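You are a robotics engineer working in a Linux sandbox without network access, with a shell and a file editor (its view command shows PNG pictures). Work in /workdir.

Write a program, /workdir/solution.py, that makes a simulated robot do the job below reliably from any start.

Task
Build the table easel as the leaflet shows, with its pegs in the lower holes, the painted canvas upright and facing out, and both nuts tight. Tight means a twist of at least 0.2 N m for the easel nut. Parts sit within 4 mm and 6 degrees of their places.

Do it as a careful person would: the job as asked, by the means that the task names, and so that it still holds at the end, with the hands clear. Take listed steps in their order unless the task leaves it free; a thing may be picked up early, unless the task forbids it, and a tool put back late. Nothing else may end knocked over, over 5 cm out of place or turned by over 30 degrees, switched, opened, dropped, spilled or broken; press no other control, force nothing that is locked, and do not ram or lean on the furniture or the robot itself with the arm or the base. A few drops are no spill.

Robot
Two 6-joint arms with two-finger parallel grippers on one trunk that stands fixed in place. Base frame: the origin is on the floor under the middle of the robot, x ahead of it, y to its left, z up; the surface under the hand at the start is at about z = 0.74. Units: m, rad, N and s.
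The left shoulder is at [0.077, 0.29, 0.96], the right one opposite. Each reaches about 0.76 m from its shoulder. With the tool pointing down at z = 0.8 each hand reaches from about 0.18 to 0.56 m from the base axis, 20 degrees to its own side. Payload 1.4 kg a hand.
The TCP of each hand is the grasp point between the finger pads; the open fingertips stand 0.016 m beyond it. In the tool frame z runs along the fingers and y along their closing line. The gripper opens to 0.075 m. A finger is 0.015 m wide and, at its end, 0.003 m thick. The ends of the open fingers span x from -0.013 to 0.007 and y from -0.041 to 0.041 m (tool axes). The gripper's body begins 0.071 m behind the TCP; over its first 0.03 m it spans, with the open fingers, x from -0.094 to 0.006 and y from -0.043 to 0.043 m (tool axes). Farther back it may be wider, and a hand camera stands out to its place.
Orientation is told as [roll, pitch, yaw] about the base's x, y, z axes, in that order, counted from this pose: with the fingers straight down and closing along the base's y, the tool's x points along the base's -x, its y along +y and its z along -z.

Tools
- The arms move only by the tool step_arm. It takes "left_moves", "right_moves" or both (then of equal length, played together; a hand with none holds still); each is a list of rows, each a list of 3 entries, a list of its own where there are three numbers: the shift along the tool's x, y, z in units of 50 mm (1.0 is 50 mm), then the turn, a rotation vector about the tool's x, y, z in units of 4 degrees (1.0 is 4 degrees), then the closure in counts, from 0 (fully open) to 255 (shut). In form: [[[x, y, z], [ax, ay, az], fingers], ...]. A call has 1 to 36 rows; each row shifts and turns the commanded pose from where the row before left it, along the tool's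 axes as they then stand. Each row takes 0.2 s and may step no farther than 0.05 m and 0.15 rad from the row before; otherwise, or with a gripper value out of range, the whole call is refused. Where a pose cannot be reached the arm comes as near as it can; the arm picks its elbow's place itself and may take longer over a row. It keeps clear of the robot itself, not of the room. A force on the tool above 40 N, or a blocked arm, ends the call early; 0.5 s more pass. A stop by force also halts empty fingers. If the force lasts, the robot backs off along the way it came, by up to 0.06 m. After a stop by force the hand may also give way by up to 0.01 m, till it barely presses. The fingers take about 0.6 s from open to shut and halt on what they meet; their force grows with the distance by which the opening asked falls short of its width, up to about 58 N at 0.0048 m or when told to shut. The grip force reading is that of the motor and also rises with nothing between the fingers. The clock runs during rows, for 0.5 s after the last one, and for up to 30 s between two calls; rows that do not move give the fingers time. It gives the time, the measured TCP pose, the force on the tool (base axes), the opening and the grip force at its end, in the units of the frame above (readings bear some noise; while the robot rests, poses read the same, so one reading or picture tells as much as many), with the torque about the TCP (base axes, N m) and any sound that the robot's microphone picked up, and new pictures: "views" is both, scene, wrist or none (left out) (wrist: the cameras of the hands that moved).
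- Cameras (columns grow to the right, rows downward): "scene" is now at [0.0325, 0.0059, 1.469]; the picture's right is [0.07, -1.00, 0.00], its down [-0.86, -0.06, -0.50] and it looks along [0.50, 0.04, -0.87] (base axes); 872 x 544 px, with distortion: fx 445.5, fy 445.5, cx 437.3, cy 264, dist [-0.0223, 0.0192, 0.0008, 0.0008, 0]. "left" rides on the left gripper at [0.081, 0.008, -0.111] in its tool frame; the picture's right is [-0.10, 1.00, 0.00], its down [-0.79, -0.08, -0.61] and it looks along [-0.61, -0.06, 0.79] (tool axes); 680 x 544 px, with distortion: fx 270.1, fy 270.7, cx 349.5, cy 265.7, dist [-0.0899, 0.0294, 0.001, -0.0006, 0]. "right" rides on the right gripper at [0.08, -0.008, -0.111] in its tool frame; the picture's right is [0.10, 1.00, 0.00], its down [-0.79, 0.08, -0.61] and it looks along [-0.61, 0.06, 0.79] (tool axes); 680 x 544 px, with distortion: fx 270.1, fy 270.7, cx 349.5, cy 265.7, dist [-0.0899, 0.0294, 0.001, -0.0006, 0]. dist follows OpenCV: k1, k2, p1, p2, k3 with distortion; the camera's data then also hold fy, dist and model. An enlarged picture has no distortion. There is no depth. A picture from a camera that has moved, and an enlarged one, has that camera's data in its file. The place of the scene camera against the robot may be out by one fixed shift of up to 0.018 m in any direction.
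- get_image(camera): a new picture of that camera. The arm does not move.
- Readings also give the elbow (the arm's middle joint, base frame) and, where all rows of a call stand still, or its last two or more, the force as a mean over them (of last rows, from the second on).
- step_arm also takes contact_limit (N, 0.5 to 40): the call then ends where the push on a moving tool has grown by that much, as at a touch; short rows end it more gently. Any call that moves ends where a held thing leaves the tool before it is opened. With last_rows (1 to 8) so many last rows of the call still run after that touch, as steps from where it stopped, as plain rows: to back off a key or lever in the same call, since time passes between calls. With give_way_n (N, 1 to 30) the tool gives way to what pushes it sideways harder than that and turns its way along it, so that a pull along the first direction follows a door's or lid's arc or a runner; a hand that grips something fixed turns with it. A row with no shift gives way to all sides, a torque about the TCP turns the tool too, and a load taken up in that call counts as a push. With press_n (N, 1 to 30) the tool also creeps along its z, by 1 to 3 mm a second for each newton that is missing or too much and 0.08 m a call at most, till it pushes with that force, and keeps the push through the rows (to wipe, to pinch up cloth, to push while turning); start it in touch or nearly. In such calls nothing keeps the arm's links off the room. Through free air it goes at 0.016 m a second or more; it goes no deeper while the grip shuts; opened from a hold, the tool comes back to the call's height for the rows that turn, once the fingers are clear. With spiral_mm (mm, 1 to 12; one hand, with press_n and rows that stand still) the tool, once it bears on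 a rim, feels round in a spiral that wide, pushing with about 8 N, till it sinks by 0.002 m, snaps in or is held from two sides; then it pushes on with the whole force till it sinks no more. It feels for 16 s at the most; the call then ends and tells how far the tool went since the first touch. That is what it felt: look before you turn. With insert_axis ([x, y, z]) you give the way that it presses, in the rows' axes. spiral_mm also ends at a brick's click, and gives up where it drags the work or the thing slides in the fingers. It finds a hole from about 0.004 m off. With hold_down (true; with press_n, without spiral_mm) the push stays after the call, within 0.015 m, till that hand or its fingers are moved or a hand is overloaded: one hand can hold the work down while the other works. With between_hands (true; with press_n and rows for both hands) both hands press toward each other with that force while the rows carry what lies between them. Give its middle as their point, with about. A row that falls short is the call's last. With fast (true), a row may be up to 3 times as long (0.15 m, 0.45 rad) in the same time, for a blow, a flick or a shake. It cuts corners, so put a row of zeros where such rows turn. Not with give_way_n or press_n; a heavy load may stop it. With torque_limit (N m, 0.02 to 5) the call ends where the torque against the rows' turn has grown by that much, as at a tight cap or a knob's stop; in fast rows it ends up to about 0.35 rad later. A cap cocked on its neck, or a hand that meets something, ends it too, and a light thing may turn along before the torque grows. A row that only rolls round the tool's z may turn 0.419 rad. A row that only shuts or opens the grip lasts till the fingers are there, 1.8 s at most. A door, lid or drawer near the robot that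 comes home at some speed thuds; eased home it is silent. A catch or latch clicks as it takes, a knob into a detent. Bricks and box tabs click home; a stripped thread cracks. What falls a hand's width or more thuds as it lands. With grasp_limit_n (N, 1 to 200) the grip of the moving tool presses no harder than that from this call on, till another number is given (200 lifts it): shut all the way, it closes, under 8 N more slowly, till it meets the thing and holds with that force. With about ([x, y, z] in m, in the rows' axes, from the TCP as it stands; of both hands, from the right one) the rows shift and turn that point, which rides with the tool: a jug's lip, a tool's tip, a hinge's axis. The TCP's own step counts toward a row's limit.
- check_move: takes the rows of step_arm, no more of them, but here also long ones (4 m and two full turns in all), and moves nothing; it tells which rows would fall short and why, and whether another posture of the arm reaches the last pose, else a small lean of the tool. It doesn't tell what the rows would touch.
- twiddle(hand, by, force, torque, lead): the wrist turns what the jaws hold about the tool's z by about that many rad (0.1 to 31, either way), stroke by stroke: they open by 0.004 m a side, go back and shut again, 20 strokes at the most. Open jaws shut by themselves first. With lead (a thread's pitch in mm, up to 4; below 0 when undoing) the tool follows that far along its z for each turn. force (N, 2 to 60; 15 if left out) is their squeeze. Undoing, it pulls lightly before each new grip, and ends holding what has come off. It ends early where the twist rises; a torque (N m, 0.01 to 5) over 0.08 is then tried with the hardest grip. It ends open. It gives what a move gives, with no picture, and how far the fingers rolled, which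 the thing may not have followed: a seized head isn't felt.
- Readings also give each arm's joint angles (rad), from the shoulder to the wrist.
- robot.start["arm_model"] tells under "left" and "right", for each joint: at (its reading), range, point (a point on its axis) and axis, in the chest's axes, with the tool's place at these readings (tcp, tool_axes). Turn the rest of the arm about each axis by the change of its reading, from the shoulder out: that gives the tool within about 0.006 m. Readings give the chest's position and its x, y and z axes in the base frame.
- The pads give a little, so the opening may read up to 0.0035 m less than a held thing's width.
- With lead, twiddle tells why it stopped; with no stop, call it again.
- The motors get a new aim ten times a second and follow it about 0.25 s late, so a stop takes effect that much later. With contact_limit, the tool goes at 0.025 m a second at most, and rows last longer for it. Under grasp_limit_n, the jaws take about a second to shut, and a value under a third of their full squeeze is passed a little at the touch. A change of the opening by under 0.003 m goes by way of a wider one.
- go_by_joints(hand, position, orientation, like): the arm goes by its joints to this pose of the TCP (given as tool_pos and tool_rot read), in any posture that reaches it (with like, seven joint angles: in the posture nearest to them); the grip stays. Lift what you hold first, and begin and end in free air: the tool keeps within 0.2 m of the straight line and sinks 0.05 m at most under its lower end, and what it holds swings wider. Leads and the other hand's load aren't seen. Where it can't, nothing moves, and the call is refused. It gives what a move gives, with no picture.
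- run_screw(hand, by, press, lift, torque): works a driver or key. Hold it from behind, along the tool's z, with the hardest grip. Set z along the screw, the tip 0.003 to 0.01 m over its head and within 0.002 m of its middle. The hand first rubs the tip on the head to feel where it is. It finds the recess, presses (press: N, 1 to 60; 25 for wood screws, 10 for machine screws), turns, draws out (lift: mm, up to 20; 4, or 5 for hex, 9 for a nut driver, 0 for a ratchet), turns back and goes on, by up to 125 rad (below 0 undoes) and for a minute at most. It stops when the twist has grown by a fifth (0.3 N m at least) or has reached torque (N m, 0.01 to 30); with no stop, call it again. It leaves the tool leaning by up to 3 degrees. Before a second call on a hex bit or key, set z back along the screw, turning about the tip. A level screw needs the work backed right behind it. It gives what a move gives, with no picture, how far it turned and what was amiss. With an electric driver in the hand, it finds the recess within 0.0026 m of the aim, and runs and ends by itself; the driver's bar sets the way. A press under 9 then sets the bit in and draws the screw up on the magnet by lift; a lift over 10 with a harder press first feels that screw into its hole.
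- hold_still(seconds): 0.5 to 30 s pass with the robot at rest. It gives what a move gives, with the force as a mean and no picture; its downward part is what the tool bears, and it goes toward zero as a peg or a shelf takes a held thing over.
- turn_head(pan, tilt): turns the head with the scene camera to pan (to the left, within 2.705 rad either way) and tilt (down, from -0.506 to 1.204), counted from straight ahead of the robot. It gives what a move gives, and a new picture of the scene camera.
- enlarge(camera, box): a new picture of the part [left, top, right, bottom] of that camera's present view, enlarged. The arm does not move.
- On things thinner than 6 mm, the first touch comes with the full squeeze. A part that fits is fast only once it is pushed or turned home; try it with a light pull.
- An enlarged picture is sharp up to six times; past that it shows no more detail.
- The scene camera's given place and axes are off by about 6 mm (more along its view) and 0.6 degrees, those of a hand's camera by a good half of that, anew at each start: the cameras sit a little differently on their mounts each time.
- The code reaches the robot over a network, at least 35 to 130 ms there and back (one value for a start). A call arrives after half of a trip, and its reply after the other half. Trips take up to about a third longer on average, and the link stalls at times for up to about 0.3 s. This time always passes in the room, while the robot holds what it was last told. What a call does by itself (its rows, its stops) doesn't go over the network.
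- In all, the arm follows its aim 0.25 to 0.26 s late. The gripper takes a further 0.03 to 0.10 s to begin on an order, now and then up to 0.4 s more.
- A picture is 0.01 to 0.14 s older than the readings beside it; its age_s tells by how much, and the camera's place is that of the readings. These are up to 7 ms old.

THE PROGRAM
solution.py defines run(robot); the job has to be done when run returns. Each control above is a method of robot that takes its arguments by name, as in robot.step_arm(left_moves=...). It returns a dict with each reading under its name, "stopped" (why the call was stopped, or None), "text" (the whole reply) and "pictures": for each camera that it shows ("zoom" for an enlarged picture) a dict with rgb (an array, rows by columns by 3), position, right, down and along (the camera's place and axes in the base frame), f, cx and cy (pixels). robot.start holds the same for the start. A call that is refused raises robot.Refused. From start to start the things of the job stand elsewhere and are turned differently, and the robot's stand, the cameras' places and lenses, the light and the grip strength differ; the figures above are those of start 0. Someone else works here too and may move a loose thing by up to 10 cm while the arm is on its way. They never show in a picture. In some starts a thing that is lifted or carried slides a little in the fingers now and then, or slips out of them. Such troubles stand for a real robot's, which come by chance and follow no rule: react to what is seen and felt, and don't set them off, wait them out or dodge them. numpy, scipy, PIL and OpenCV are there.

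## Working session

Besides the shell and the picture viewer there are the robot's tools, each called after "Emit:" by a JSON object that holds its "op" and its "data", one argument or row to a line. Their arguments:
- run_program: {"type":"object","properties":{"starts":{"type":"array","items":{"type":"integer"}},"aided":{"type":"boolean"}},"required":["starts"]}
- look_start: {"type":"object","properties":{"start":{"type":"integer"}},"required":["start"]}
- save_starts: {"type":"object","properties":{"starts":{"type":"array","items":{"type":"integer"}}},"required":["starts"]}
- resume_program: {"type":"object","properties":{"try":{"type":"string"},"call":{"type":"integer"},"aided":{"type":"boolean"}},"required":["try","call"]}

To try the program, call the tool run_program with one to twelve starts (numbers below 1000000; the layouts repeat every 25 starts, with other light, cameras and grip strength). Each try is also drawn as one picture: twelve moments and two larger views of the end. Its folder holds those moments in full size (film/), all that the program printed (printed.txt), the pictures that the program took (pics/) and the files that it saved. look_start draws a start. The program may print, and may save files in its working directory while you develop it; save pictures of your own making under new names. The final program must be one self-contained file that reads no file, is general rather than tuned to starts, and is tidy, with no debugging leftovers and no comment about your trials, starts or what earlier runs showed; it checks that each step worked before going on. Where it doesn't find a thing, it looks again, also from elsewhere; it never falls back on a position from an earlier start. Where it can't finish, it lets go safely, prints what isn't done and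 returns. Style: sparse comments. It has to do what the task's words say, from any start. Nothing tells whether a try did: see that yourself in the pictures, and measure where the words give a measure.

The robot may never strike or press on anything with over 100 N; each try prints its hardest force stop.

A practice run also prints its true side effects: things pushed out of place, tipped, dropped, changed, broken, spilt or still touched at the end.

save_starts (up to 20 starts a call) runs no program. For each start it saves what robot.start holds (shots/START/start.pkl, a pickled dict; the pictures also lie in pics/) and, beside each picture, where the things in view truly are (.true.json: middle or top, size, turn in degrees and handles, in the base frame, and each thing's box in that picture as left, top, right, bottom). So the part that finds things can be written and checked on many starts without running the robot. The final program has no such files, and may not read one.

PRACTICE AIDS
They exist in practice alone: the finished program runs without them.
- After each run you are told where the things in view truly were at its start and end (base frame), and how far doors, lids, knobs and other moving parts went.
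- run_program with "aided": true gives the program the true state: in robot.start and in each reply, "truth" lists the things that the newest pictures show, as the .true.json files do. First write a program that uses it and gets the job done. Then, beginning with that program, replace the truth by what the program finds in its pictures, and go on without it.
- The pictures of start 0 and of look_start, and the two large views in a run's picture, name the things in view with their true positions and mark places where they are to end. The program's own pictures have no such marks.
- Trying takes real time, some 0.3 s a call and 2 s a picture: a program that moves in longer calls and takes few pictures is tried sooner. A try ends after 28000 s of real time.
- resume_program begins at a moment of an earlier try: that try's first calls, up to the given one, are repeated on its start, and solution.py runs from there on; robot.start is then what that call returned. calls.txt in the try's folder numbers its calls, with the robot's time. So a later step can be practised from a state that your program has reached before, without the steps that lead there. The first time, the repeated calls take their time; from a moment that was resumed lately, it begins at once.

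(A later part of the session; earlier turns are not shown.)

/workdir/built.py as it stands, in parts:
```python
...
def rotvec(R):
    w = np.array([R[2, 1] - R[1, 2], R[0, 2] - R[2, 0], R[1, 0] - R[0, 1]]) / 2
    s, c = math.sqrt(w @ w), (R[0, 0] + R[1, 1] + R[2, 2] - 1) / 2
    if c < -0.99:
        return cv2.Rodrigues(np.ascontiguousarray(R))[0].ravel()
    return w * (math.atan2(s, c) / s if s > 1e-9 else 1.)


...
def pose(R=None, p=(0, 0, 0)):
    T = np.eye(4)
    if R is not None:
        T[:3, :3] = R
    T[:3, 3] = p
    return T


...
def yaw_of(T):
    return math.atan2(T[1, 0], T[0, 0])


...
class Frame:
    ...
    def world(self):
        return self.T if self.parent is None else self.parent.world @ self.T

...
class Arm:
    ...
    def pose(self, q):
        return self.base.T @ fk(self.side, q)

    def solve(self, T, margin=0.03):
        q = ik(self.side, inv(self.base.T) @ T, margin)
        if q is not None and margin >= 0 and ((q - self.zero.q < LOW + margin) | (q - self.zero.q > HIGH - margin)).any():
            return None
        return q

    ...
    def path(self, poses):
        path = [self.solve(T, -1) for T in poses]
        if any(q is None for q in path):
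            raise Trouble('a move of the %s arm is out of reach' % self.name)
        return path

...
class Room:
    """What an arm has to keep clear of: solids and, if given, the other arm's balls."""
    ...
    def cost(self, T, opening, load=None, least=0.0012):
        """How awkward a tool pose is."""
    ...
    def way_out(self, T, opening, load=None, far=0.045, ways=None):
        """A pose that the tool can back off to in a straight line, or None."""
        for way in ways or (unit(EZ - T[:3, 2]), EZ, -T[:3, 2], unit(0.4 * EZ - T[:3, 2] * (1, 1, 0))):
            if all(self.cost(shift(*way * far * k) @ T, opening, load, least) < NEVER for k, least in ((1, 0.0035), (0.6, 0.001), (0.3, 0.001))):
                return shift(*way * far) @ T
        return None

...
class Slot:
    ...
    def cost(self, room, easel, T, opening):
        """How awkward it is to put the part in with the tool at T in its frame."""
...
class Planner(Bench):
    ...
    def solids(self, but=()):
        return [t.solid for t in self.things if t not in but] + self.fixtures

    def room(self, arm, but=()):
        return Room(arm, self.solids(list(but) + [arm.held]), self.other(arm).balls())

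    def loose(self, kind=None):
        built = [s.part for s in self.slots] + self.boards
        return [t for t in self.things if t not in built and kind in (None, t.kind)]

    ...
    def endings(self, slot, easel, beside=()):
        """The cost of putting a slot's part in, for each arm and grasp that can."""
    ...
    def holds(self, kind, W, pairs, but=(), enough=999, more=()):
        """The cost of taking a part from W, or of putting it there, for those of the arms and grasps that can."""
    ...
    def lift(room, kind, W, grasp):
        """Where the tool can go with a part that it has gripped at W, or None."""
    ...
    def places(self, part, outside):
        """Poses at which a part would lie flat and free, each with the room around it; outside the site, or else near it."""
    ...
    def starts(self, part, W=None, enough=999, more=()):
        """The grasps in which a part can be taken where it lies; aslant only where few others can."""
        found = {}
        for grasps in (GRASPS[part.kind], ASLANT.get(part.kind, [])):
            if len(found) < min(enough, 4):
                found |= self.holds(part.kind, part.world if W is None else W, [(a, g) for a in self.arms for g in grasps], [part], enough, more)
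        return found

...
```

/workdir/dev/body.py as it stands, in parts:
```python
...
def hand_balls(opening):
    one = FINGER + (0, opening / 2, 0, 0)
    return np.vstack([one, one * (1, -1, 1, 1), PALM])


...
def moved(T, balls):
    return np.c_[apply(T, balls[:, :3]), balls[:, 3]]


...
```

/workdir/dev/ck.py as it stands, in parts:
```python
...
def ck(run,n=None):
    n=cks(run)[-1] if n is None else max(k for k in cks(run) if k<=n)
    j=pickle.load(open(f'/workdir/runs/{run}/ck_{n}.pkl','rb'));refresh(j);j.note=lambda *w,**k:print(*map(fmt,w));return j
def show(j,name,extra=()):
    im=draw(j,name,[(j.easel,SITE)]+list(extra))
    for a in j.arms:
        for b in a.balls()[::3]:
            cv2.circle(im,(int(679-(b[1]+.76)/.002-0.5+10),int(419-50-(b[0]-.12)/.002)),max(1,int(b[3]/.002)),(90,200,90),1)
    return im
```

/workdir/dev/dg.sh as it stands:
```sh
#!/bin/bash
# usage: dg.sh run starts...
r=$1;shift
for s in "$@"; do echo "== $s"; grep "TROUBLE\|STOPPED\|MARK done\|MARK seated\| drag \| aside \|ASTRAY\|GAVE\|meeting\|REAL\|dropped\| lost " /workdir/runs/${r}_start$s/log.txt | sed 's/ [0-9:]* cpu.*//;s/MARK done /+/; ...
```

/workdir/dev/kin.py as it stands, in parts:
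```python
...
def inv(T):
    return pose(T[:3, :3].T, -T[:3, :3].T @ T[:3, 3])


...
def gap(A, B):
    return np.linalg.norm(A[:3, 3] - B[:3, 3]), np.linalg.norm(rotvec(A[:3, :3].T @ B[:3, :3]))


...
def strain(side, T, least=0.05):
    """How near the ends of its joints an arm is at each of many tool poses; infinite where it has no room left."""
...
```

```bash
cd /workdir; dev/dg.sh 037 22 16 12 15 17; grep "ledge\|TROUBLE\|dragged\|lies\|down " runs/037_start22/log.txt | cut -c1-170 | head -70
```

```text
== 22
; as-foot-r; aside; 85:167s +rail; 116:212s +foot*2; 203:337s +upright*2; 315:506s !peg has not stayed in its place; 377:606s +peg; as-peg-r; aside; 458:729s +peg; as-ledge-l; aside; DRAG-ledge-l; aside; DRAG-ledge-l; aside; as-ledge-l; aside; DRAG-ledge-l; aside; as-ledge-l; aside; 605:996s !no grasp was found for ledge; as-ledge-l; aside; as-ledge-l; aside; as-ledge-l; aside; as-ledge-l; aside; as-ledge-l; aside; as-ledge-l; aside; 721:1170s !no grasp was found for ledge; DRAG-ledge-l; aside; DRAG-ledge-l; aside; as-ledge-l; aside; DRAG-ledge-l; aside; as-ledge-l; aside; as-ledge-l; aside; 863:1402s !no grasp was found for ledge; as-ledge-l; aside; as-ledge-l; aside; as-ledge-l; aside; as-ledge-l; aside; as-ledge-l; aside; as-ledge-l; aside; 982:1560s !no grasp was found for ledge; DRAG-ledge-l; aside; DRAG-ledge-l; aside; DRAG-ledge-l; aside; 1111:1763s +ledge; 1196:1879s +canvas; as-head-r; aside; 1268:1987s +head; as-nut-r; aside; STOP torque grew by am; seated; 1515:2411s +nut; DRAG-nut-r; REAL TIME UP
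== 16
; 53:107s +rail; 79:143s +foot*2; 141:238s +upright*2; 323:481s !peg has not stayed in its place*2; 413:614s !a part is not where it was; 502:832s !peg is not to be found; 575:1020s !no grasp was found for peg*2; 755:1464s !peg is not to be found;     try:j.build();j.note('ASTRAY',j.astray()); GAVE UP
== 12
; as-nut-l; aside; 76:142s +rail; as-foot-r; aside; STOP held thing left t; 121:222s !foot slipped out of fingers; dropped foot [0.4336 0.0662 0.8305]; as-foot-l; aside; 175:303s !a part is not where it was; 271:556s !foot is not to be found*5;     try:j.build();j.note('ASTRAY',j.astray()); GAVE UP
== 15
; as-nut-l; aside; 81:144s +rail; as-foot-r; aside; 137:244s +foot*2; 214:372s +upright*2; 291:500s +peg; 420:682s !peg does not go in*3; 767:1156s +peg; as-ledge-l; aside; 842:1284s +ledge; 850:1312s !a part is not where it was; 880:1356s !canvas is not to be seen in hand; 909:1392s !canvas lies otherwise than it seemed; 950:1459s +canvas; 1007:1533s +head; 1066:1620s !nut and its place are not both to be seen; STOP torque grew by am; seated; 1303:1973s +nut; as-nut-r; aside; REAL TIME UP
== 17
; DRAG-foot-l; aside; as-foot-r; aside; as-foot-l; aside; as-foot-l; aside; 162:288s +rail; 193:327s +foot*2; 248:410s +upright*2; 346:556s +peg; 353:576s !a part is not where it was; 408:655s +peg; as-ledge-l; aside; 485:787s +ledge; fetch meeting; STOP held thing left t; 498:819s !right arm was stopped: stopped in row 4 (right hand): held thing left tool; commanded pose is now measured one; dropped canvas [ 0.7142 -0.1745  0.8897]; fetch meeting; 520:854s !a part is not where it was; fetch meeting; 535:882s !a part is not where it was; fetch meeting; 550:911s !a part is not where it was; fetch meeting; STOP held thing left t; 577:953s !right arm was stopped: stopped in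 row 4 (right hand): held thing left tool; commanded pose is now measured one; dropped canvas [ 0.73   -0.1576  0.8871]; fetch meeting; 599:989s !a part is not where it was; fetch meeting; 614:1018s !canvas lies otherwise than it seemed;     try:j.build();j.note('ASTRAY',j.astray()); GAVE UP
9 5s found [('ledge', array([0.5401, 0.2495, 0.7657])), ('rail', array([ 0.407 , -0.0897,  0.7503])), ('foot', array([ 0.4533, -0.5101,  0.7697])), ('head', array([ 0.623
61 135s down [-0.1 -0.6 0.3|-0.2 -0.3 0.0]
81 163s down [-0.1 -0.1 -0.0|0.0 0.0 -0.0]
315 506s TROUBLE the peg has not stayed in its place
396 644s down [-0.2 1.0 -0.4|0.2 -0.2 -0.0]
458 729s aside ledge left 5.763 0 [0.4578 0.5245 0.74  ] -1.047
468 761s take ledge [-0.8 -1.0 0.2|-0.0 -0.1 0.1]
479 776s down [-0.0 -0.1 -0.1|0.2 0.0 -0.1]
483 779s drag ledge left 3 [ 0.4991  0.0302 -0.866 ] [0.4906 0.4441 0.7705] [0.4706 0.4098 0.7705]
494 809s dragged [1.1328 2.3428 0.982 ] [-0.3  0.6  3.8]
500 815s lies [-4.7 2.1 0.4|0.6 0.3 -0.1]
508 824s drag ledge left 3 [ 0.5     0.0058 -0.866 ] [0.4706 0.4155 0.7689] [0.4706 0.3759 0.7689]
520 855s dragged [-0.5077  5.6082  1.3335] [-0.9  2.   5.4]
526 861s lies [-8.2 2.8 0.1|1.2 -0.2 0.2]
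535 871s aside ledge left 5.968 0 [0.4322 0.5155 0.74  ] 2.094
544 896s take ledge [-0.2 -0.5 -0.8|0.2 -0.0 -0.2]
554 910s down [0.3 0.2 0.4|-0.1 -0.1 -0.0]
558 914s drag ledge left 3 [ 0.4989  0.0334 -0.866 ] [0.4765 0.4424 0.7696] [0.4764 0.4028 0.7696]
570 944s dragged [-2.35    6.6257  0.5571] [-0.9  3.3  6. ]
576 949s lies [11.4 -5.6 -0.8|0.7 -0.1 -0.5]
584 959s aside ledge left 5.889 0 [0.4322 0.5155 0.74  ] 2.094
591 983s take ledge [0.2 0.4 -0.1|-0.0 0.1 0.1]
601 992s down [-0.2 -1.0 -0.1|-0.1 0.0 0.1]
605 996s TROUBLE no grasp was found for the ledge
606 996s aside ledge left 6.046 0 [0.4322 0.5155 0.74  ] 2.094
612 1017s take ledge [0.8 -0.5 -0.8|0.2 0.1 -0.2]
623 1027s down [0.0 -0.5 1.0|0.0 -0.1 0.0]
627 1031s aside ledge left 5.746 0 [0.4322 0.5155 0.74  ] 2.094
632 1045s take ledge [-0.5 -1.3 0.3|0.4 0.1 0.1]
641 1054s down [-0.6 0.7 1.2|0.3 0.0 -0.2]
645 1058s aside ledge left 5.664 0 [0.4322 0.5155 0.74  ] 2.094
650 1074s take ledge [0.6 0.3 -0.8|-0.2 0.3 0.1]
659 1083s down [0.5 1.7 1.5|0.4 -0.2 -0.0]
663 1086s aside ledge left 5.682 0 [0.4322 0.5155 0.74  ] 2.094
668 1101s take ledge [-0.5 -0.9 -0.8|-0.1 -0.1 0.0]
677 1110s down [0.1 2.9 1.6|0.6 -0.1 -0.1]
681 1113s aside ledge left 5.667 0 [0.4322 0.5155 0.74  ] 2.094
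688 1130s take ledge [-0.4 -0.9 0.9|0.1 0.0 0.0]
698 1140s down [0.8 2.9 1.5|0.6 -0.1 0.1]
702 1143s aside ledge left 5.668 0 [0.4322 0.5155 0.74  ] 2.094
708 1158s take ledge [0.1 -0.3 0.1|0.2 0.1 -0.1]
717 1167s down [0.7 0.3 1.4|-0.1 -0.1 0.0]
721 1170s TROUBLE no grasp was found for the ledge
722 1170s drag ledge left 3 [ 0.4988  0.0343 -0.866 ] [0.476  0.443  0.7697] [0.4759 0.4034 0.7697]
733 1197s dragged [-0.8792  2.3751 -0.3206] [0.6 1.4 2.9]
739 1203s lies [12.3 -3.8 -1.4|0.8 0.2 -2.0]
747 1213s drag ledge left 3 [ 0.5     0.0042 -0.866 ] [0.4726 0.4146 0.7695] [0.4725 0.375  0.7695]
760 1243s dragged [-0.3279  5.5371  1.1068] [0.2 1.3 4.3]
766 1249s lies [9.2 -7.0 -2.6|-1.1 1.1 -0.5]
775 1259s aside ledge left 5.986 0 [0.4278 0.4945 0.74  ] -1.047
782 1280s take ledge [-0.2 1.2 0.9|-0.2 -0.0 -0.0]
793 1296s down [0.3 -0.6 0.4|-0.2 -0.1 -0.1]
797 1299s drag ledge left 3 [ 0.4999  0.0083 -0.866 ] [0.4607 0.4148 0.7698] [0.4606 0.3753 0.7698]
808 1324s dragged [-1.1659  1.9824  0.4331] [-1.4  0.7  3.9]
814 1329s lies [-12.9 2.3 -0.6|1.0 -0.3 -0.7]
823 1339s aside ledge left 5.931 0 [0.4322 0.4855 0.74  ] 2.094
829 1358s take ledge [1.1 -0.7 -0.7|0.1 -0.0 -0.2]
839 1373s down [0.6 -0.3 0.4|-0.3 -0.0 0.0]
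843 1376s aside ledge left 5.738 0 [0.4322 0.5155 0.74  ] 2.094
849 1389s take ledge [0.9 -1.5 1.0|0.4 0.0 -0.2]
859 1399s down [0.1 0.7 1.6|0.1 -0.1 0.0]
863 1402s TROUBLE no grasp was found for the ledge
864 1402s aside ledge left 5.673 0 [0.4322 0.5155 0.74  ] 2.094
871 1424s take ledge [0.1 -0.8 -0.3|-0.0 -0.0 0.0]
880 1432s down [-0.4 1.4 0.4|0.3 0.1 -0.1]
884 1435s aside ledge left 5.953 0 [0.4322 0.5155 0.74  ] 2.094
889 1447s take ledge [-0.1 -0.6 0.3|-0.0 -0.0 -0.1]
899 1456s down [-0.4 2.5 0.3|0.7 0.1 -0.2]
903 1460s aside ledge left 6.071 0 [0.4322 0.5155 0.74  ] 2.094
909 1471s take ledge [0.2 -0.6 -0.1|-0.1 0.1 -0.1]
```

```bash
cd /workdir/dev; export OMP_NUM_THREADS=1 OPENBLAS_NUM_THREADS=1; cat ck.py; cat > /tmp/a.py <<'E'
import sys;sys.path.insert(0,'/workdir/dev')
from ck import *
import time
for n in (458,483,558,627):
    j=ck('037_start22',n);slot=j.slots[7];p=j.loose('ledge')[0]
    e1=j.endings(slot,j.easel,[t for t in j.loose() if t.kind!='ledge']);e2=j.endings(slot,j.easel)
    st=j.starts(p)
    print(n,p.world[:3,3],np.degrees(rotvec(p.world[:3,:3])),len(e1),len(e2),len(st),len(j.holds('ledge',p.world,e2,[p])))
    f=lambda e:[(a.name[0],np.round(g.T[0,3]*1e3),np.round(np.degrees(math.atan2(g.T[0,2],-g.T[2,2]))),int(g.T[1,1]>0),round(c,1)) for (a,g),c in e.items()]
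    if n==458:print(f(e2))
    print(f(st))
    flat=pose(rz(yaw_of(p.world)),(*p.world[:2,3],TABLE));print('flat',f(j.holds('ledge',flat,e2,[p])))
E
python /tmp/a.py 2>&1 | sed 's/np.float64//g' | cut -c1-1500
```

```text
from mock import *
from harness import *
import glob,re
def cks(run):return sorted(int(re.findall(r'ck_(\d+)',f)[0]) for f in glob.glob(f'/workdir/runs/{run}/ck_*.pkl'))
def ck(run,n=None):
    n=cks(run)[-1] if n is None else max(k for k in cks(run) if k<=n)
    j=pickle.load(open(f'/workdir/runs/{run}/ck_{n}.pkl','rb'));refresh(j);j.note=lambda *w,**k:print(*map(fmt,w));return j
def show(j,name,extra=()):
    im=draw(j,name,[(j.easel,SITE)]+list(extra))
    for a in j.arms:
        for b in a.balls()[::3]:
            cv2.circle(im,(int(679-(b[1]+.76)/.002-0.5+10),int(419-50-(b[0]-.12)/.002)),max(1,int(b[3]/.002)),(90,200,90),1)
    return im
458 [0.5362 0.2415 0.7549] [ -0.6354   0.6271 147.7219] 7 7 57 0
[('l', (-70.0), (60.0), 1, (1.5)), ('l', (-83.0), (60.0), 1, (1.6)), ('l', (-83.0), (53.0), 1, (1.4)), ('l', (-77.0), (46.0), 0, (1.4)), ('r', (-70.0), (60.0), 1, (1.5)), ('r', (-83.0), (60.0), 1, (1.6)), ('r', (-83.0), (53.0), 1, (1.3))]
[('l', (15.0), (-53.0), 0, (0.1)), ('l', (14.0), (-46.0), 0, (0.1)), ('l', (13.0), (-40.0), 0, (0.1)), ('l', (11.0), (-30.0), 0, (0.1)), ('l', (7.0), (-15.0), 0, (0.1)), ('l', (3.0), (0.0), 0, (0.1)), ('l', (45.0), (-53.0), 0, (0.1)), ('l', (44.0), (-46.0), 0, (0.1)), ('l', (43.0), (-40.0), 0, (0.1)), ('l', (41.0), (-30.0), 0, (0.1)), ('l', (37.0), (-15.0), 0, (0.1)), ('l', (33.0), (0.0), 0, (0.1)), ('l', (-15.0), (-53.0), 0, (0.1)), ('l', (-16.0), (-46.0), 0, (0.1)), ('l', (-17.0), (-40.0), 0, (0.1)), ('l', (-19.0), (-30.0), 0, (0.1)), ('l', (-23.0), (-15.0), 0, (0.1)), ('l', (70.0), (-53.0), 0, (0.1)), ('l', (69.0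), (-46.0), 0, (0.1)), ('l', (68.0), (-40.0), 0, (0.1)), ('l', (66.0), (-30.0), 0, (0.1)), ('l', (62.0), (-15.0), 0, (0.1)), ('l', (58.0), (0.0), 0, (0.1)), ('l', (54.0), (15.0), 0, (0.2)), ('l', (-42.0), (-40.0), 0, (0.1)), ('l', (-44.0), (-30.0), 0, (0.1)), ('l', (-48.0), (-15.0), 0, (0.1)), ('l', (83.0), (-53.0), 0, (0.1)), ('l', (82.0), (-46.0), 0, (0.1)), ('l', (81.0), (-40.0), 0, (0.1)), ('l', (79.0), (-30.0), 0, (0.1)), ('l', (75.0), (-15.0), 0, (0.1)), ('l', (71.0), (0.0), 0, (0.2)), ('l', (67.0), (15.0), 0, (0.1)), ('l', (-55.0), (-40.0), 0, (0.1)), ('l', (-57.0), (-30.0), 0, (0.1)), ('l', (-61.0), (-15.0), 0, (0.1)), ('l', (94.0), (-53.0), 0, (0.1)), ('l', (93.0), (-46.0), 0, (0.1)), ('l', (92.0), (-40.0), 0, (0.1)), ('l', (90.0), (-30.0), 0, (0.1)), ('l', (86.0), (-15.0), 0, (0.1)), ('l', (82.0), (0.0), 0, (0.2)), ('l', (78.0), (15.0), 0, (0.2)), ('l', (
flat []
483 [0.458  0.5242 0.7407] [ -0.8837   0.1709 -60.2074] 7 7 133 0
[('l', (-14.0), (46.0), 1, (0.3)), ('l', (-13.0), (40.0), 1, (0.2)), ('l', (-11.0), (30.0), 1, (0.1)), ('l', (-7.0), (15.0), 1, (0.1)), ('l', (-3.0), (0.0), 1, (0.1)), ('l', (1.0), (-15.0), 1, (0.1)), ('l', (5.0), (-30.0), 1, (0.1)), ('l', (14.0), (-46.0), 0, (0.2)), ('l', (13.0), (-40.0), 0, (0.2)), ('l', (11.0), (-30.0), 0, (0.1)), ('l', (7.0), (-15.0), 0, (0.1)), ('l', (3.0), (0.0), 0, (0.1)), ('l', (-1.0), (15.0), 0, (0.1)), ('l', (-5.0), (30.0), 0, (0.2)), ('l', (16.0), (46.0), 1, (0.2)), ('l', (17.0), (40.0), 1, (0.1)), ('l', (19.0), (30.0), 1, (0.1)), ('l', (23.0), (15.0), 1, (0.1)), ('l', (27.0), (0.0), 1, (0.1)), ('l', (31.0), (-15.0), 1, (0.1)), ('l', (35.0), (-30.0), 1, (0.1)), ('l', (44.0), (-46.0), 0, (0.4)), ('l', (43.0), (-40.0), 0, (0.2)), ('l', (41.0), (-30.0), 0, (0.1)), ('l', (37.0), (-15.0), 0, (0.1)), ('l', (33.0), (0.0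), 0, (0.1)), ('l', (29.0), (15.0), 0, (0.1)), ('l', (25.0), (30.0), 0, (0.1)), ('l', (-43.0), (40.0), 1, (0.3)), ('l', (-41.0), (30.0), 1, (0.2)), ('l', (-37.0), (15.0), 1, (0.1)), ('l', (-33.0), (0.0), 1, (0.2)), ('l', (-29.0), (-15.0), 1, (0.1)), ('l', (-25.0), (-30.0), 1, (0.2)), ('l', (-16.0), (-46.0), 0, (0.1)), ('l', (-17.0), (-40.0), 0, (0.1)), ('l', (-19.0), (-30.0), 0, (0.1)), ('l', (-23.0), (-15.0), 0, (0.1)), ('l', (-27.0), (0.0), 0, (0.2)), ('l', (-31.0), (15.0), 0, (0.2)), ('l', (-35.0), (30.0), 0, (0.2)), ('l', (42.0), (40.0), 1, (0.1)), ('l', (44.0), (30.0), 1, (0.1)), ('l', (48.0), (15.0), 1, (0.1)), ('l', (52.0), (0.0), 1,
flat []
558 [0.4318 0.5157 0.7406] [ -0.2522  -1.1721 119.9429] 7 7 131 0
[('l', (-14.0), (46.0), 1, (0.2)), ('l', (-13.0), (40.0), 1, (0.2)), ('l', (-11.0), (30.0), 1, (0.1)), ('l', (-7.0), (15.0), 1, (0.1)), ('l', (-3.0), (0.0), 1, (0.2)), ('l', (1.0), (-15.0), 1, (0.1)), ('l', (5.0), (-30.0), 1, (0.2)), ('l', (14.0), (-46.0), 0, (0.3)), ('l', (13.0), (-40.0), 0, (0.2)), ('l', (11.0), (-30.0), 0, (0.1)), ('l', (7.0), (-15.0), 0, (0.1)), ('l', (3.0), (0.0), 0, (0.2)), ('l', (-1.0), (15.0), 0, (0.2)), ('l', (-5.0), (30.0), 0, (0.2)), ('l', (16.0), (46.0), 1, (0.1)), ('l', (17.0), (40.0), 1, (0.1)), ('l', (19.0), (30.0), 1, (0.1)), ('l', (23.0), (15.0), 1, (0.1)), ('l', (27.0), (0.0), 1, (0.1)), ('l', (31.0), (-15.0), 1, (0.1)), ('l', (35.0), (-30.0), 1, (0.1)), ('l', (43.0), (-40.0), 0, (0.3)), ('l', (41.0), (-30.0), 0, (0.2)), ('l', (37.0), (-15.0), 0, (0.1)), ('l', (33.0), (0.0), 0, (0.1)), ('l', (29.0), (15.0), 0, (0.1)), ('l', (25.0), (30.0), 0, (0.1)), ('l', (-44.0), (46.0), 1, (0.4)), ('l', (-43.0), (40.0), 1, (0.2)), ('l', (-41.0), (30.0), 1, (0.1)), ('l', (-37.0), (15.0), 1, (0.1)), ('l', (-33.0), (0.0), 1, (0.2)), ('l', (-29.0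), (-15.0), 1, (0.2)), ('l', (-25.0), (-30.0), 1, (0.2)), ('l', (-16.0), (-46.0), 0, (0.2)), ('l', (-17.0), (-40.0), 0, (0.1)), ('l', (-19.0), (-30.0), 0, (0.1)), ('l', (-23.0), (-15.0), 0, (0.1)), ('l', (-27.0), (0.0), 0, (0.2)), ('l', (-31.0), (15.0), 0, (0.2)), ('l', (-35.0), (30.0), 0, (0.2)), ('l', (42.0), (40.0), 1, (0.1)), ('l', (44.0), (30.0), 1, (0.1)), ('l', (48.0), (15.0), 1, (0.1)), ('l', (52.0), (0.0), 1,
flat []
627 [0.432  0.5157 0.7406] [ -0.2609  -1.0371 119.9915] 7 7 131 0
[('l', (-14.0), (46.0), 1, (0.2)), ('l', (-13.0), (40.0), 1, (0.2)), ('l', (-11.0), (30.0), 1, (0.1)), ('l', (-7.0), (15.0), 1, (0.1)), ('l', (-3.0), (0.0), 1, (0.2)), ('l', (1.0), (-15.0), 1, (0.2)), ('l', (5.0), (-30.0), 1, (0.2)), ('l', (14.0), (-46.0), 0, (0.3)), ('l', (13.0), (-40.0), 0, (0.2)), ('l', (11.0), (-30.0), 0, (0.1)), ('l', (7.0), (-15.0), 0, (0.1)), ('l', (3.0), (0.0), 0, (0.2)), ('l', (-1.0), (15.0), 0, (0.2)), ('l', (-5.0), (30.0), 0, (0.2)), ('l', (16.0), (46.0), 1, (0.1)), ('l', (17.0), (40.0), 1, (0.1)), ('l', (19.0), (30.0), 1, (0.1)), ('l', (23.0), (15.0), 1, (0.1)), ('l', (27.0), (0.0), 1, (0.1)), ('l', (31.0), (-15.0), 1, (0.1)), ('l', (35.0), (-30.0), 1, (0.1)), ('l', (43.0), (-40.0), 0, (0.3)), ('l', (41.0), (-30.0), 0, (0.2)), ('l', (37.0), (-15.0), 0, (0.1)), ('l', (33.0), (0.0), 0, (0.2)), ('l', (29.0), (15.0), 0, (0.1)), ('l', (25.0), (30.0), 0, (0.1)), ('l', (-44.0), (46.0), 1, (0.4)), ('l', (-43.0), (40.0), 1, (0.2)), ('l', (-41.0), (30.0), 1, (0.1)), ('l', (-37.0), (15.0), 1, (0.1)), ('l', (-33.0), (0.0), 1, (0.2)), ('l', (-29.0), (-15.0), 1, (0.2)), ('l', (-25.0), (-30.0), 1, (0.2)), ('l', (-16.0), (-46.0), 0, (0.2)), ('l', (-17.0), (-40.0), 0, (0.1)), ('l', (-19.0), (-30.0), 0, (0.1)), ('l', (-23.0), (-15.0), 0, (0.1)), ('l', (-27.0), (0.0), 0, (0.2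)), ('l', (-31.0), (15.0), 0, (0.2)), ('l', (-35.0), (30.0), 0, (0.2)), ('l', (42.0), (40.0), 1, (0.1)), ('l', (44.0), (30.0), 1, (0.1)), ('l', (48.0), (15.0), 1, (0.1)), ('l', (52.0), (0.0), 1,
flat []
```

```bash
cd /workdir/dev; export OMP_NUM_THREADS=1 OPENBLAS_NUM_THREADS=1; cat > /tmp/a.py <<'E'
import sys;sys.path.insert(0,'/workdir/dev')
from ck import *
import time
j=ck('037_start22',627);slot=j.slots[7];p=j.loose('ledge')[0]
e=j.endings(slot,j.easel);pl=j.places(p,True)+j.places(p,False);print(len(pl))
C=collections.Counter();good=[]
around=j.solids([p])
t=time.time()
for (a,g) in e:
    S=strain(a.side,inv(a.base.T)@np.array([W for _,W in pl])@g.T)
    for k in np.flatnonzero(S<NEVER):
        W=pl[k][1];T=W@g.T;room=Room(a,around+[(W,p.shape)])
        r='cost' if room.cost(T,g.open)==NEVER else 'out' if room.way_out(T,g.open) is None else 'lift' if j.lift(Room(a,around),'ledge',W,g) is None else 'ok'
        if r=='cost':
            q=a.solve(T,0.035)
            if q is None:r='solve'
            else:
                gs=[Room(a,[s]).gap(q,g.open,None,0.004) for s in around];k2=int(np.argmin(gs));L=[t for t in j.things if t is not p]
                r='hit '+(L[k2].kind if k2<len(L) else 'fix') if Room(a,[]).gap(q,g.open,None,0.004)>0.0012 else 'self/table'
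        C[a.name[0],round(g.T[0,3]*1e3),round(np.degrees(math.atan2(g.T[0,2],-g.T[2,2]))),r]+=1
        if r=='ok':good.append((a.name[0],*np.round(W[:3,3],2),round(np.degrees(yaw_of(W))),round(S[k],2)))
for k in sorted(C):print(k,C[k])
print(len(good),good[:12],time.time()-t)
cv2.imwrite('/workdir/pics/s.png',show(j,'x'))
E
python /tmp/a.py 2>&1 | sed 's/np.float64//g' | cut -c1-900; grep -n "def strain" -A32 kin.py
```

```text
2394
('l', -83, 53, 'hit foot') 4
('l', -83, 53, 'hit nut') 2
('l', -83, 53, 'hit upright') 6
('l', -83, 53, 'hit upright board') 3
('l', -83, 53, 'ok') 15
('l', -83, 53, 'self/table') 653
('l', -83, 53, 'solve') 6
('l', -83, 60, 'self/table') 670
('l', -83, 60, 'solve') 3
('l', -77, 46, 'self/table') 272
('l', -77, 46, 'solve') 11
('l', -70, 60, 'self/table') 672
('l', -70, 60, 'solve') 6
('r', -83, 53, 'hit canvas board') 2
('r', -83, 53, 'hit foot') 11
('r', -83, 53, 'hit nut') 2
('r', -83, 53, 'ok') 48
('r', -83, 53, 'self/table') 246
('r', -83, 60, 'self/table') 299
('r', -83, 60, 'solve') 1
('r', -70, 60, 'self/table') 301
('r', -70, 60, 'solve') 3
63 [('l', (0.47), (0.22), (0.75), 0, (0.25)), ('l', (0.46), (-0.32), (0.75), -45, (0.21)), ('l', (0.48), (-0.32), (0.75), -45, (0.24)), ('l', (0.46), (-0.31), (0.75), -45, (0.19)), ('l', (0.52), (0.12), (0.75), 0, (0.09)), ('l', (0.5), (-0.34), (0.75), -45, (0.6)), ('l', (0.5), (-0.31), (0.75), -45, (0.25)), ('l', (0.46), (0.22), (0.75), 0, (0.29)), ('l', (0.46), (0.23), (0.75), 0, (0.32)), ('l', (0.46), (-0.3), (0.75), -30, (0.26)), ('l', (0.47), (-0.3), (0.75), -30, (0.29)), ('l', (0.45), (-0.28), (0.75), -15, (0.61))] 13.958430051803589
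128:def strain(side, T, least=0.05):
129-    """How near the ends of its joints an arm is at each of many tool poses; infinite where it has no room left."""
130-    R = T[:, :3, :3] @ DOWN
131-    x, y, z = (T[:, :3, 3] + R @ (CRANK, 0, HAND) - (0.06, 0.3 * side, 0.96)).T
132-    q1 = np.arctan2(y, x)
133-    across = np.cos(q1) * R[:, 1].T - np.sin(q1) * R[:, 0].T
134-    pitch = np.arctan2(np.cos(q1) * R[:, 0, 2] + np.sin(q1) * R[:, 1, 2], R[:, 2, 2])
135-    r, z, fore = np.hypot(x, y) - 0.02 + WRIST * np.sin(pitch), z + WRIST * np.cos(pitch), math.hypot(FORE, FORE_UP)
136-    bend = np.arccos(np.clip((r * r + z * z - UPPER ** 2 - fore ** 2) / (2 * UPPER * fore), -1, 1))
137-    q2, q3 = np.arctan2(r, z) - np.arctan2(fore * np.sin(bend), UPPER + fore * np.cos(bend)), bend - math.atan2(FORE, FORE_UP)
138-    q = np.c_[q1, q2, q3, pitch - q2 - q3, -np.arcsin(np.clip(across[2], -1, 1)), np.arctan2(across[0], across[1])]
139-    margin = np.minimum(np.minimum(q - LOW, HIGH - q).min(1), (bend - 0.15) * 0.4)
140-    return np.where(margin > least, 0.06 / np.maximum(margin, least), np.inf)
141-
142-
143-def read_pose(reply, name):
144-    a = reply[name + '_tool_rot']
145-    return pose(rz(a[2]) @ ry(a[1]) @ rx(a[0]) @ DOWN, reply[name + '_tool_pos'])
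146-
147-
148-def read_joints(reply, name):
149-    j, s = reply[name + '_joint angles'], SIDE[name]
150-    return np.array([-s * j[0], j[1], j[3] - np.pi / 2, j[4] - np.pi / 2, s * (j[5] - np.pi / 2), s * j[6]])
151-
152-
153-def euler_of(T):
154-    R = T[:3, :3] @ DOWN
155-    return [math.atan2(R[2, 1], R[2, 2]), -math.asin(max(-1., min(1., R[2, 0]))), math.atan2(R[1, 0], R[0, 0])]
156-
157-
158-def row_between(A, B, fingers):
159-    D = inv(A) @ B
160-    return [(D[:3, 3] / 0.05).tolist(), (rotvec(D[:3, :3]) / math.radians(4)).tolist(), int(fingers)]
```

```bash
cd /workdir/dev; export OMP_NUM_THREADS=1 OPENBLAS_NUM_THREADS=1; cat body.py | sed -n 1,85p; cat > /tmp/a.py <<'E'
import sys;sys.path.insert(0,'/workdir/dev')
from ck import *
for kind in ('ledge','head','rail','foot','nut','peg'):
  out={}
  for g in GRASPS[kind]:
    own=hand_balls(g.open);own[:,3]+=PADDING
    b=moved(RESTING.get(kind,SAME)@g.T,own);a=round(np.degrees(math.acos(-g.T[2,2]))*np.sign(g.T[2,0]))
    out.setdefault(a,set()).add(round(float((b[:,2]-b[:,3]).min()*1e3),1))
  print(kind,{a:(min(v),max(v)) for a,v in sorted(out.items())})
E
python /tmp/a.py
```

```text
from parts import *
from scipy.spatial.distance import cdist


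def finger_balls():
    balls = []
    for z in (14.4, 10, 5, 0, -6, -13, -21, -30, -41, -54):
        r = 1.6 + (14.4 - z) * 0.13
        near = np.interp(z, (-50, 16), (12, 4)) - r
        far = np.interp(z, (-54, -36, 16), (-96, -62, -10)) + r * 1.3
        balls += [(x, r, z, r) for x in np.linspace(near, far, 2 + int((near - far) / max(6, 1.6 * r)))]
    return np.array(balls) / 1000


FINGER = finger_balls()
PALM = np.array([(x, y, -77, 12) for x in np.linspace(-85, -2, 6) for y in np.linspace(-38, 38, 6)]
                + [(-82, 0, -98, 19), (-44, 0, -108, 33), (-44, 0, -136, 33), (-44, 0, -166, 36)]
                + [(x, 0, -119, 8) for x in range(-5, 70, 11)] + [(82, y, -113, 17) for y in (-7, 7)]) / 1000


def hand_balls(opening):
    one = FINGER + (0, opening / 2, 0, 0)
    return np.vstack([one, one * (1, -1, 1, 1), PALM])


def link_balls(side, q):
    _, P, A = chain(side, q)
    motor = P[4] + 0.062 * A[4]
    links = [(P[0] - 0.04 * EZ, P[1], 2, 0.055), (P[1], P[2], 6, 0.046), (P[2], P[3], 7, 0.046), (P[3], motor, 3, 0.04)]
    return np.vstack([np.c_[np.linspace(a, b, n), np.full(n, r)] for a, b, n, r in links])


def moved(T, balls):
    return np.c_[apply(T, balls[:, :3]), balls[:, 3]]


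def clearance(balls, solids, limit=0.05, floor=TABLE):
    """The least distance from the balls to the floor and to the solids, given as (pose, shape)."""
    least = min(limit, (balls[:, 2] - balls[:, 3]).min() - floor)
    for T, shape in solids:
        P = (balls[:, :3] - T[:3, 3]) @ T[:3, :3]
        box = np.linalg.norm(np.maximum(np.maximum(shape.low - P, P - shape.high), 0), axis=1) - balls[:, 3]
        near = box < max(least, 1e-9)
        if near.any():
            least = min(least, np.maximum(shape.distance(P[near]) - balls[near, 3], np.where(box[near] > 0, box[near], -1)).min())
    return least


def surface_balls(shape):
    """Small balls that cover a solid's edges and faces."""
    step = max(0.004, shape.radius / 11)
    grid = np.stack(np.meshgrid(*[np.linspace(a, b, 2 + int((b - a) / step / 1.5)) for a, b in zip(shape.low, shape.high)]), -1)
    grid = grid.reshape(-1, 3)
    P = np.vstack([shape.points, shape.P, grid[np.abs(shape.distance(grid)) < 1e-4]])
    P = P[np.unique(np.round(P / step), axis=0, return_index=True)[1]]
    return np.c_[P, np.full(len(P), 0.0005)]


SKIN = {kind: surface_balls(shape) for kind, shape in SHAPES.items()}


def ball_gap(a, b, limit):
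    for _ in range(2):
        low, high = (b[:, :3] - b[:, 3:]).min(0) - limit, (b[:, :3] + b[:, 3:]).max(0) + limit
        a, b = b, a[((a[:, :3] + a[:, 3:] > low) & (a[:, :3] - a[:, 3:] < high)).all(1)]
        if not len(b):
            return limit
    return min(limit, (cdist(a[:, :3], b[:, :3]) - a[:, 3:] - b[:, 3]).min())


class Balls:
    """An arm as something that hides what lies behind it."""
    halo = 0.003

    def __init__(self, balls):
        self.balls = balls

    def hides(self, P, eye, grow=0.):
        C, r = self.balls[:, :3] - eye, self.balls[:, 3] + grow
        apart = (C * C).sum(1)
        use = apart > (r + 0.012) ** 2
        far = np.linalg.norm(P - eye, axis=1)[:, None]
        along = (P - eye) @ C[use].T / far
        t = np.clip(along, 0, far)
        return (apart[use] - 2 * t * along + t * t < r[use] ** 2).any(1)
ledge {-60: (-21.5, -21.5), -53: (-3.2, -3.2), -46: (3.0, 3.0), -40: (3.0, 3.0), -30: (2.9, 2.9), -15: (2.8, 2.8), 0: (2.4, 2.4), 15: (2.5, 2.5), 30: (2.5, 2.5), 40: (-3.3, -3.3), 46: (-13.9, -13.9), 53: (-26.1, -26.1), 60: (-38.1, -38.1)}
head {-60: (-16.8, -16.8), -50: (2.9, 2.9), -40: (3.0, 3.0), -30: (2.9, 2.9), -15: (2.7, 2.7), 0: (2.4, 2.4), 15: (2.5, 2.5), 30: (2.5, 2.5), 40: (-5.2, -5.2), 50: (-22.4, -22.4), 60: (-39.3, -39.3)}
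rail {-60: (-20.0, -20.0), -50: (4.4, 4.4), -40: (4.5, 4.5), -30: (4.4, 4.4), -15: (4.3, 4.3), 0: (3.9, 3.9), 15: (4.0, 4.0), 30: (4.0, 4.0), 40: (-1.8, -1.8), 50: (-19.4, -19.4), 60: (-36.6, -36.6)}
foot {-60: (-20.0, -20.0), -50: (4.4, 4.4), -40: (4.5, 4.5), -30: (4.4, 4.4), -15: (4.3, 4.3), 0: (3.9, 3.9), 15: (4.0, 4.0), 30: (4.0, 4.0), 40: (-1.8, -1.8), 50: (-19.4, -19.4), 60: (-36.6, -36.6)}
nut {-53: (-2.2, -2.2), -46: (4.0, 4.0), -36: (4.0, 4.0), -24: (3.9, 3.9), -12: (3.7, 3.7), 0: (3.4, 3.4), 12: (3.5, 3.5), 24: (3.5, 3.5), 36: (3.4, 3.4), 46: (-12.9, -12.9), 53: (-25.1, -25.1)}
peg {-50: (3.7, 3.7), -42: (3.8, 3.8), -35: (3.8, 3.8), -25: (3.7, 3.7), -15: (3.6, 3.6), 0: (3.2, 3.2), 15: (3.3, 3.3), 25: (3.3, 3.3), 35: (3.2, 3.2), 42: (-6.0, -6.0), 50: (-20.1, -20.1)}
```

```bash
cd /workdir/runs; grep "MARK" 037_start18/log.txt | awk '{printf "%s %s %s; ",$2,$4,($5~/:/?"":$5)}'; echo; n=$(grep "stroke" 037_start18/log.txt | sed -n 22p | cut -d' ' -f1); awk -v a=$n '/^--- /{n=$2;c=$3} n>=a&&n<=a+26&&/^time_s/{printf "%s %s %.1f; ",n,c,$2-t} /^time_s/{t=$2}' 037_start18/replies.txt; echo; grep "stroke" 037_start18/log.txt | awk '{printf "%s ",$2}'; echo; grep "TROUBLE a part" -B12 037_start20/all.txt 037_start17/all.txt 037_start19/all.txt -h| grep "BAD\|TROUBLE\|fetch\|aside" | cut -c1-100 | head -24
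```

```text
5s surveyed ; 76s prepared ; 123s aside ; 153s holds rail; 165s done rail; 181s holds foot; 204s over foot; 219s done foot; 270s aside ; 284s holds foot; 301s over foot; 314s done foot; 341s holds upright; 367s over upright; 389s done upright; 420s holds upright; 433s over upright; 452s done upright; 494s aside ; 510s holds peg; 538s over peg; 561s done peg; 603s aside ; 619s holds peg; 645s over peg; 663s done peg; 697s holds ledge; 716s over ledge; 718s trouble ; 732s recovered ; 744s over ledge; 777s done ledge; 813s holds canvas; 834s over canvas; 845s done canvas; 870s holds head; 898s over head; 924s done head; 968s aside ; 982s holds nut; 1006s over nut; 1036s started ; 1345s seated ; 1395s done nut; 1449s aside ; 1463s holds nut; 1483s over nut; 1499s started ; 1754s seated ; 1799s done nut; 1819s finished ; 
837 step_arm 3.1; 838 step_arm 1.0; 839 step_arm 0.8; 840 step_arm 2.9; 842 step_arm 1.2; 843 step_arm 1.0; 844 step_arm 1.0; 845 step_arm 0.7; 846 step_arm 3.3; 847 step_arm 1.0; 848 step_arm 0.7; 849 step_arm 3.0; 850 go_by_joints 0.8; 852 step_arm 1.2; 853 step_arm 0.9; 854 step_arm 0.8; 855 step_arm 4.0; 856 step_arm 0.9; 857 step_arm 0.8; 858 step_arm 3.0; 860 step_arm 1.2; 861 step_arm 0.9; 862 step_arm 0.8; 863 step_arm 3.2; 
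1052s 1064s 1076s 1087s 1098s 1110s 1121s 1134s 1146s 1156s 1169s 1180s 1190s 1200s 1211s 1224s 1234s 1250s 1264s 1277s 1290s 1301s 1313s 1325s 1336s 1345s 1513s 1525s 1537s 1548s 1560s 1575s 1587s 1599s 1610s 1622s 1635s 1647s 1659s 1671s 1683s 1696s 1708s 1719s 1731s 1744s 1754s 
340 596s aside peg right 1.883 0 [ 0.34   -0.3451  0.7525] 3.142
346 620s   pic 91 peg BAD n32 q0.69 c1.5 [-1.1 0.7 -1.2|-0.1 -0.0 0.3]
347 620s TROUBLE a part is not where it was
346 556s fetch peg right 0.593 7 [ 0.     -0.0216  0.0122] [ 0.      0.5736 -0.8192]
352 576s   pic 90 upright BAD n10 q0.92 c0.3 [-0.2 0.6 0.0|0.1 0.0 0.2]
352 576s   pic 90 peg BAD n32 q0.39 c1.0 [0.7 -0.8 -0.3|-0.0 0.0 -0.1]
353 576s   pic 91 peg BAD n80 q0.72 c32.9 [5.3 -1.6 -1.9|1.0 0.0 -0.5]
353 576s TROUBLE a part is not where it was
515 838s fetch meeting right 8.982 inf [ 0.3388 -0.0349  0.7958]
519 854s   pic 128 canvas board BAD n93 q0.88 c45.3 [6.9 8.7 0.4|0.9 -0.7 1.8]
519 854s   pic 128 upright BAD n13 q1.00 c0.2 [0.1 0.0 0.0|-0.1 -0.2 -0.7]
519 854s   pic 128 ledge BAD n13 q1.00 c1.9 [-0.8 -0.6 -0.5|0.2 -0.0 0.0]
519 854s   pic 128 canvas BAD n158 q0.64 c3.2 [4.7 -2.4 -3.4|0.5 1.5 2.8]
520 854s   pic 129 canvas BAD n185 q0.93 c83.3 [2.3 3.0 -23.0|-2.2 -0.5 1.8]
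520 854s TROUBLE a part is not where it was
530 866s fetch meeting right 8.984 inf [0.275  0.0013 0.7939]
534 882s   pic 132 upright board BAD n9 q1.00 c0.4 [0.7 1.0 -0.6|-0.1 0.0 0.0]
534 882s   pic 132 canvas board BAD n100 q0.69 c25.2 [5.3 2.0 -3.1|1.2 -0.3 1.4]
534 882s   pic 132 head BAD n24 q0.68 c1.0 [0.6 -0.5 1.0|0.0 -0.1 -0.0]
534 882s   pic 132 peg BAD n13 q0.96 c0.5 [0.1 -1.4 0.5|-0.4 0.0 0.5]
534 882s   pic 132 canvas BAD n160 q0.87 c35.8 [2.5 2.9 -20.4|-1.7 -0.4 1.7]
535 882s   pic 133 canvas BAD n185 q0.98 c47.2 [1.6 3.6 -23.4|-2.2 -0.6 1.6]
535 882s TROUBLE a part is not where it was
545 895s fetch meeting right 9.021 inf [ 0.3388 -0.0349  0.7958]
```

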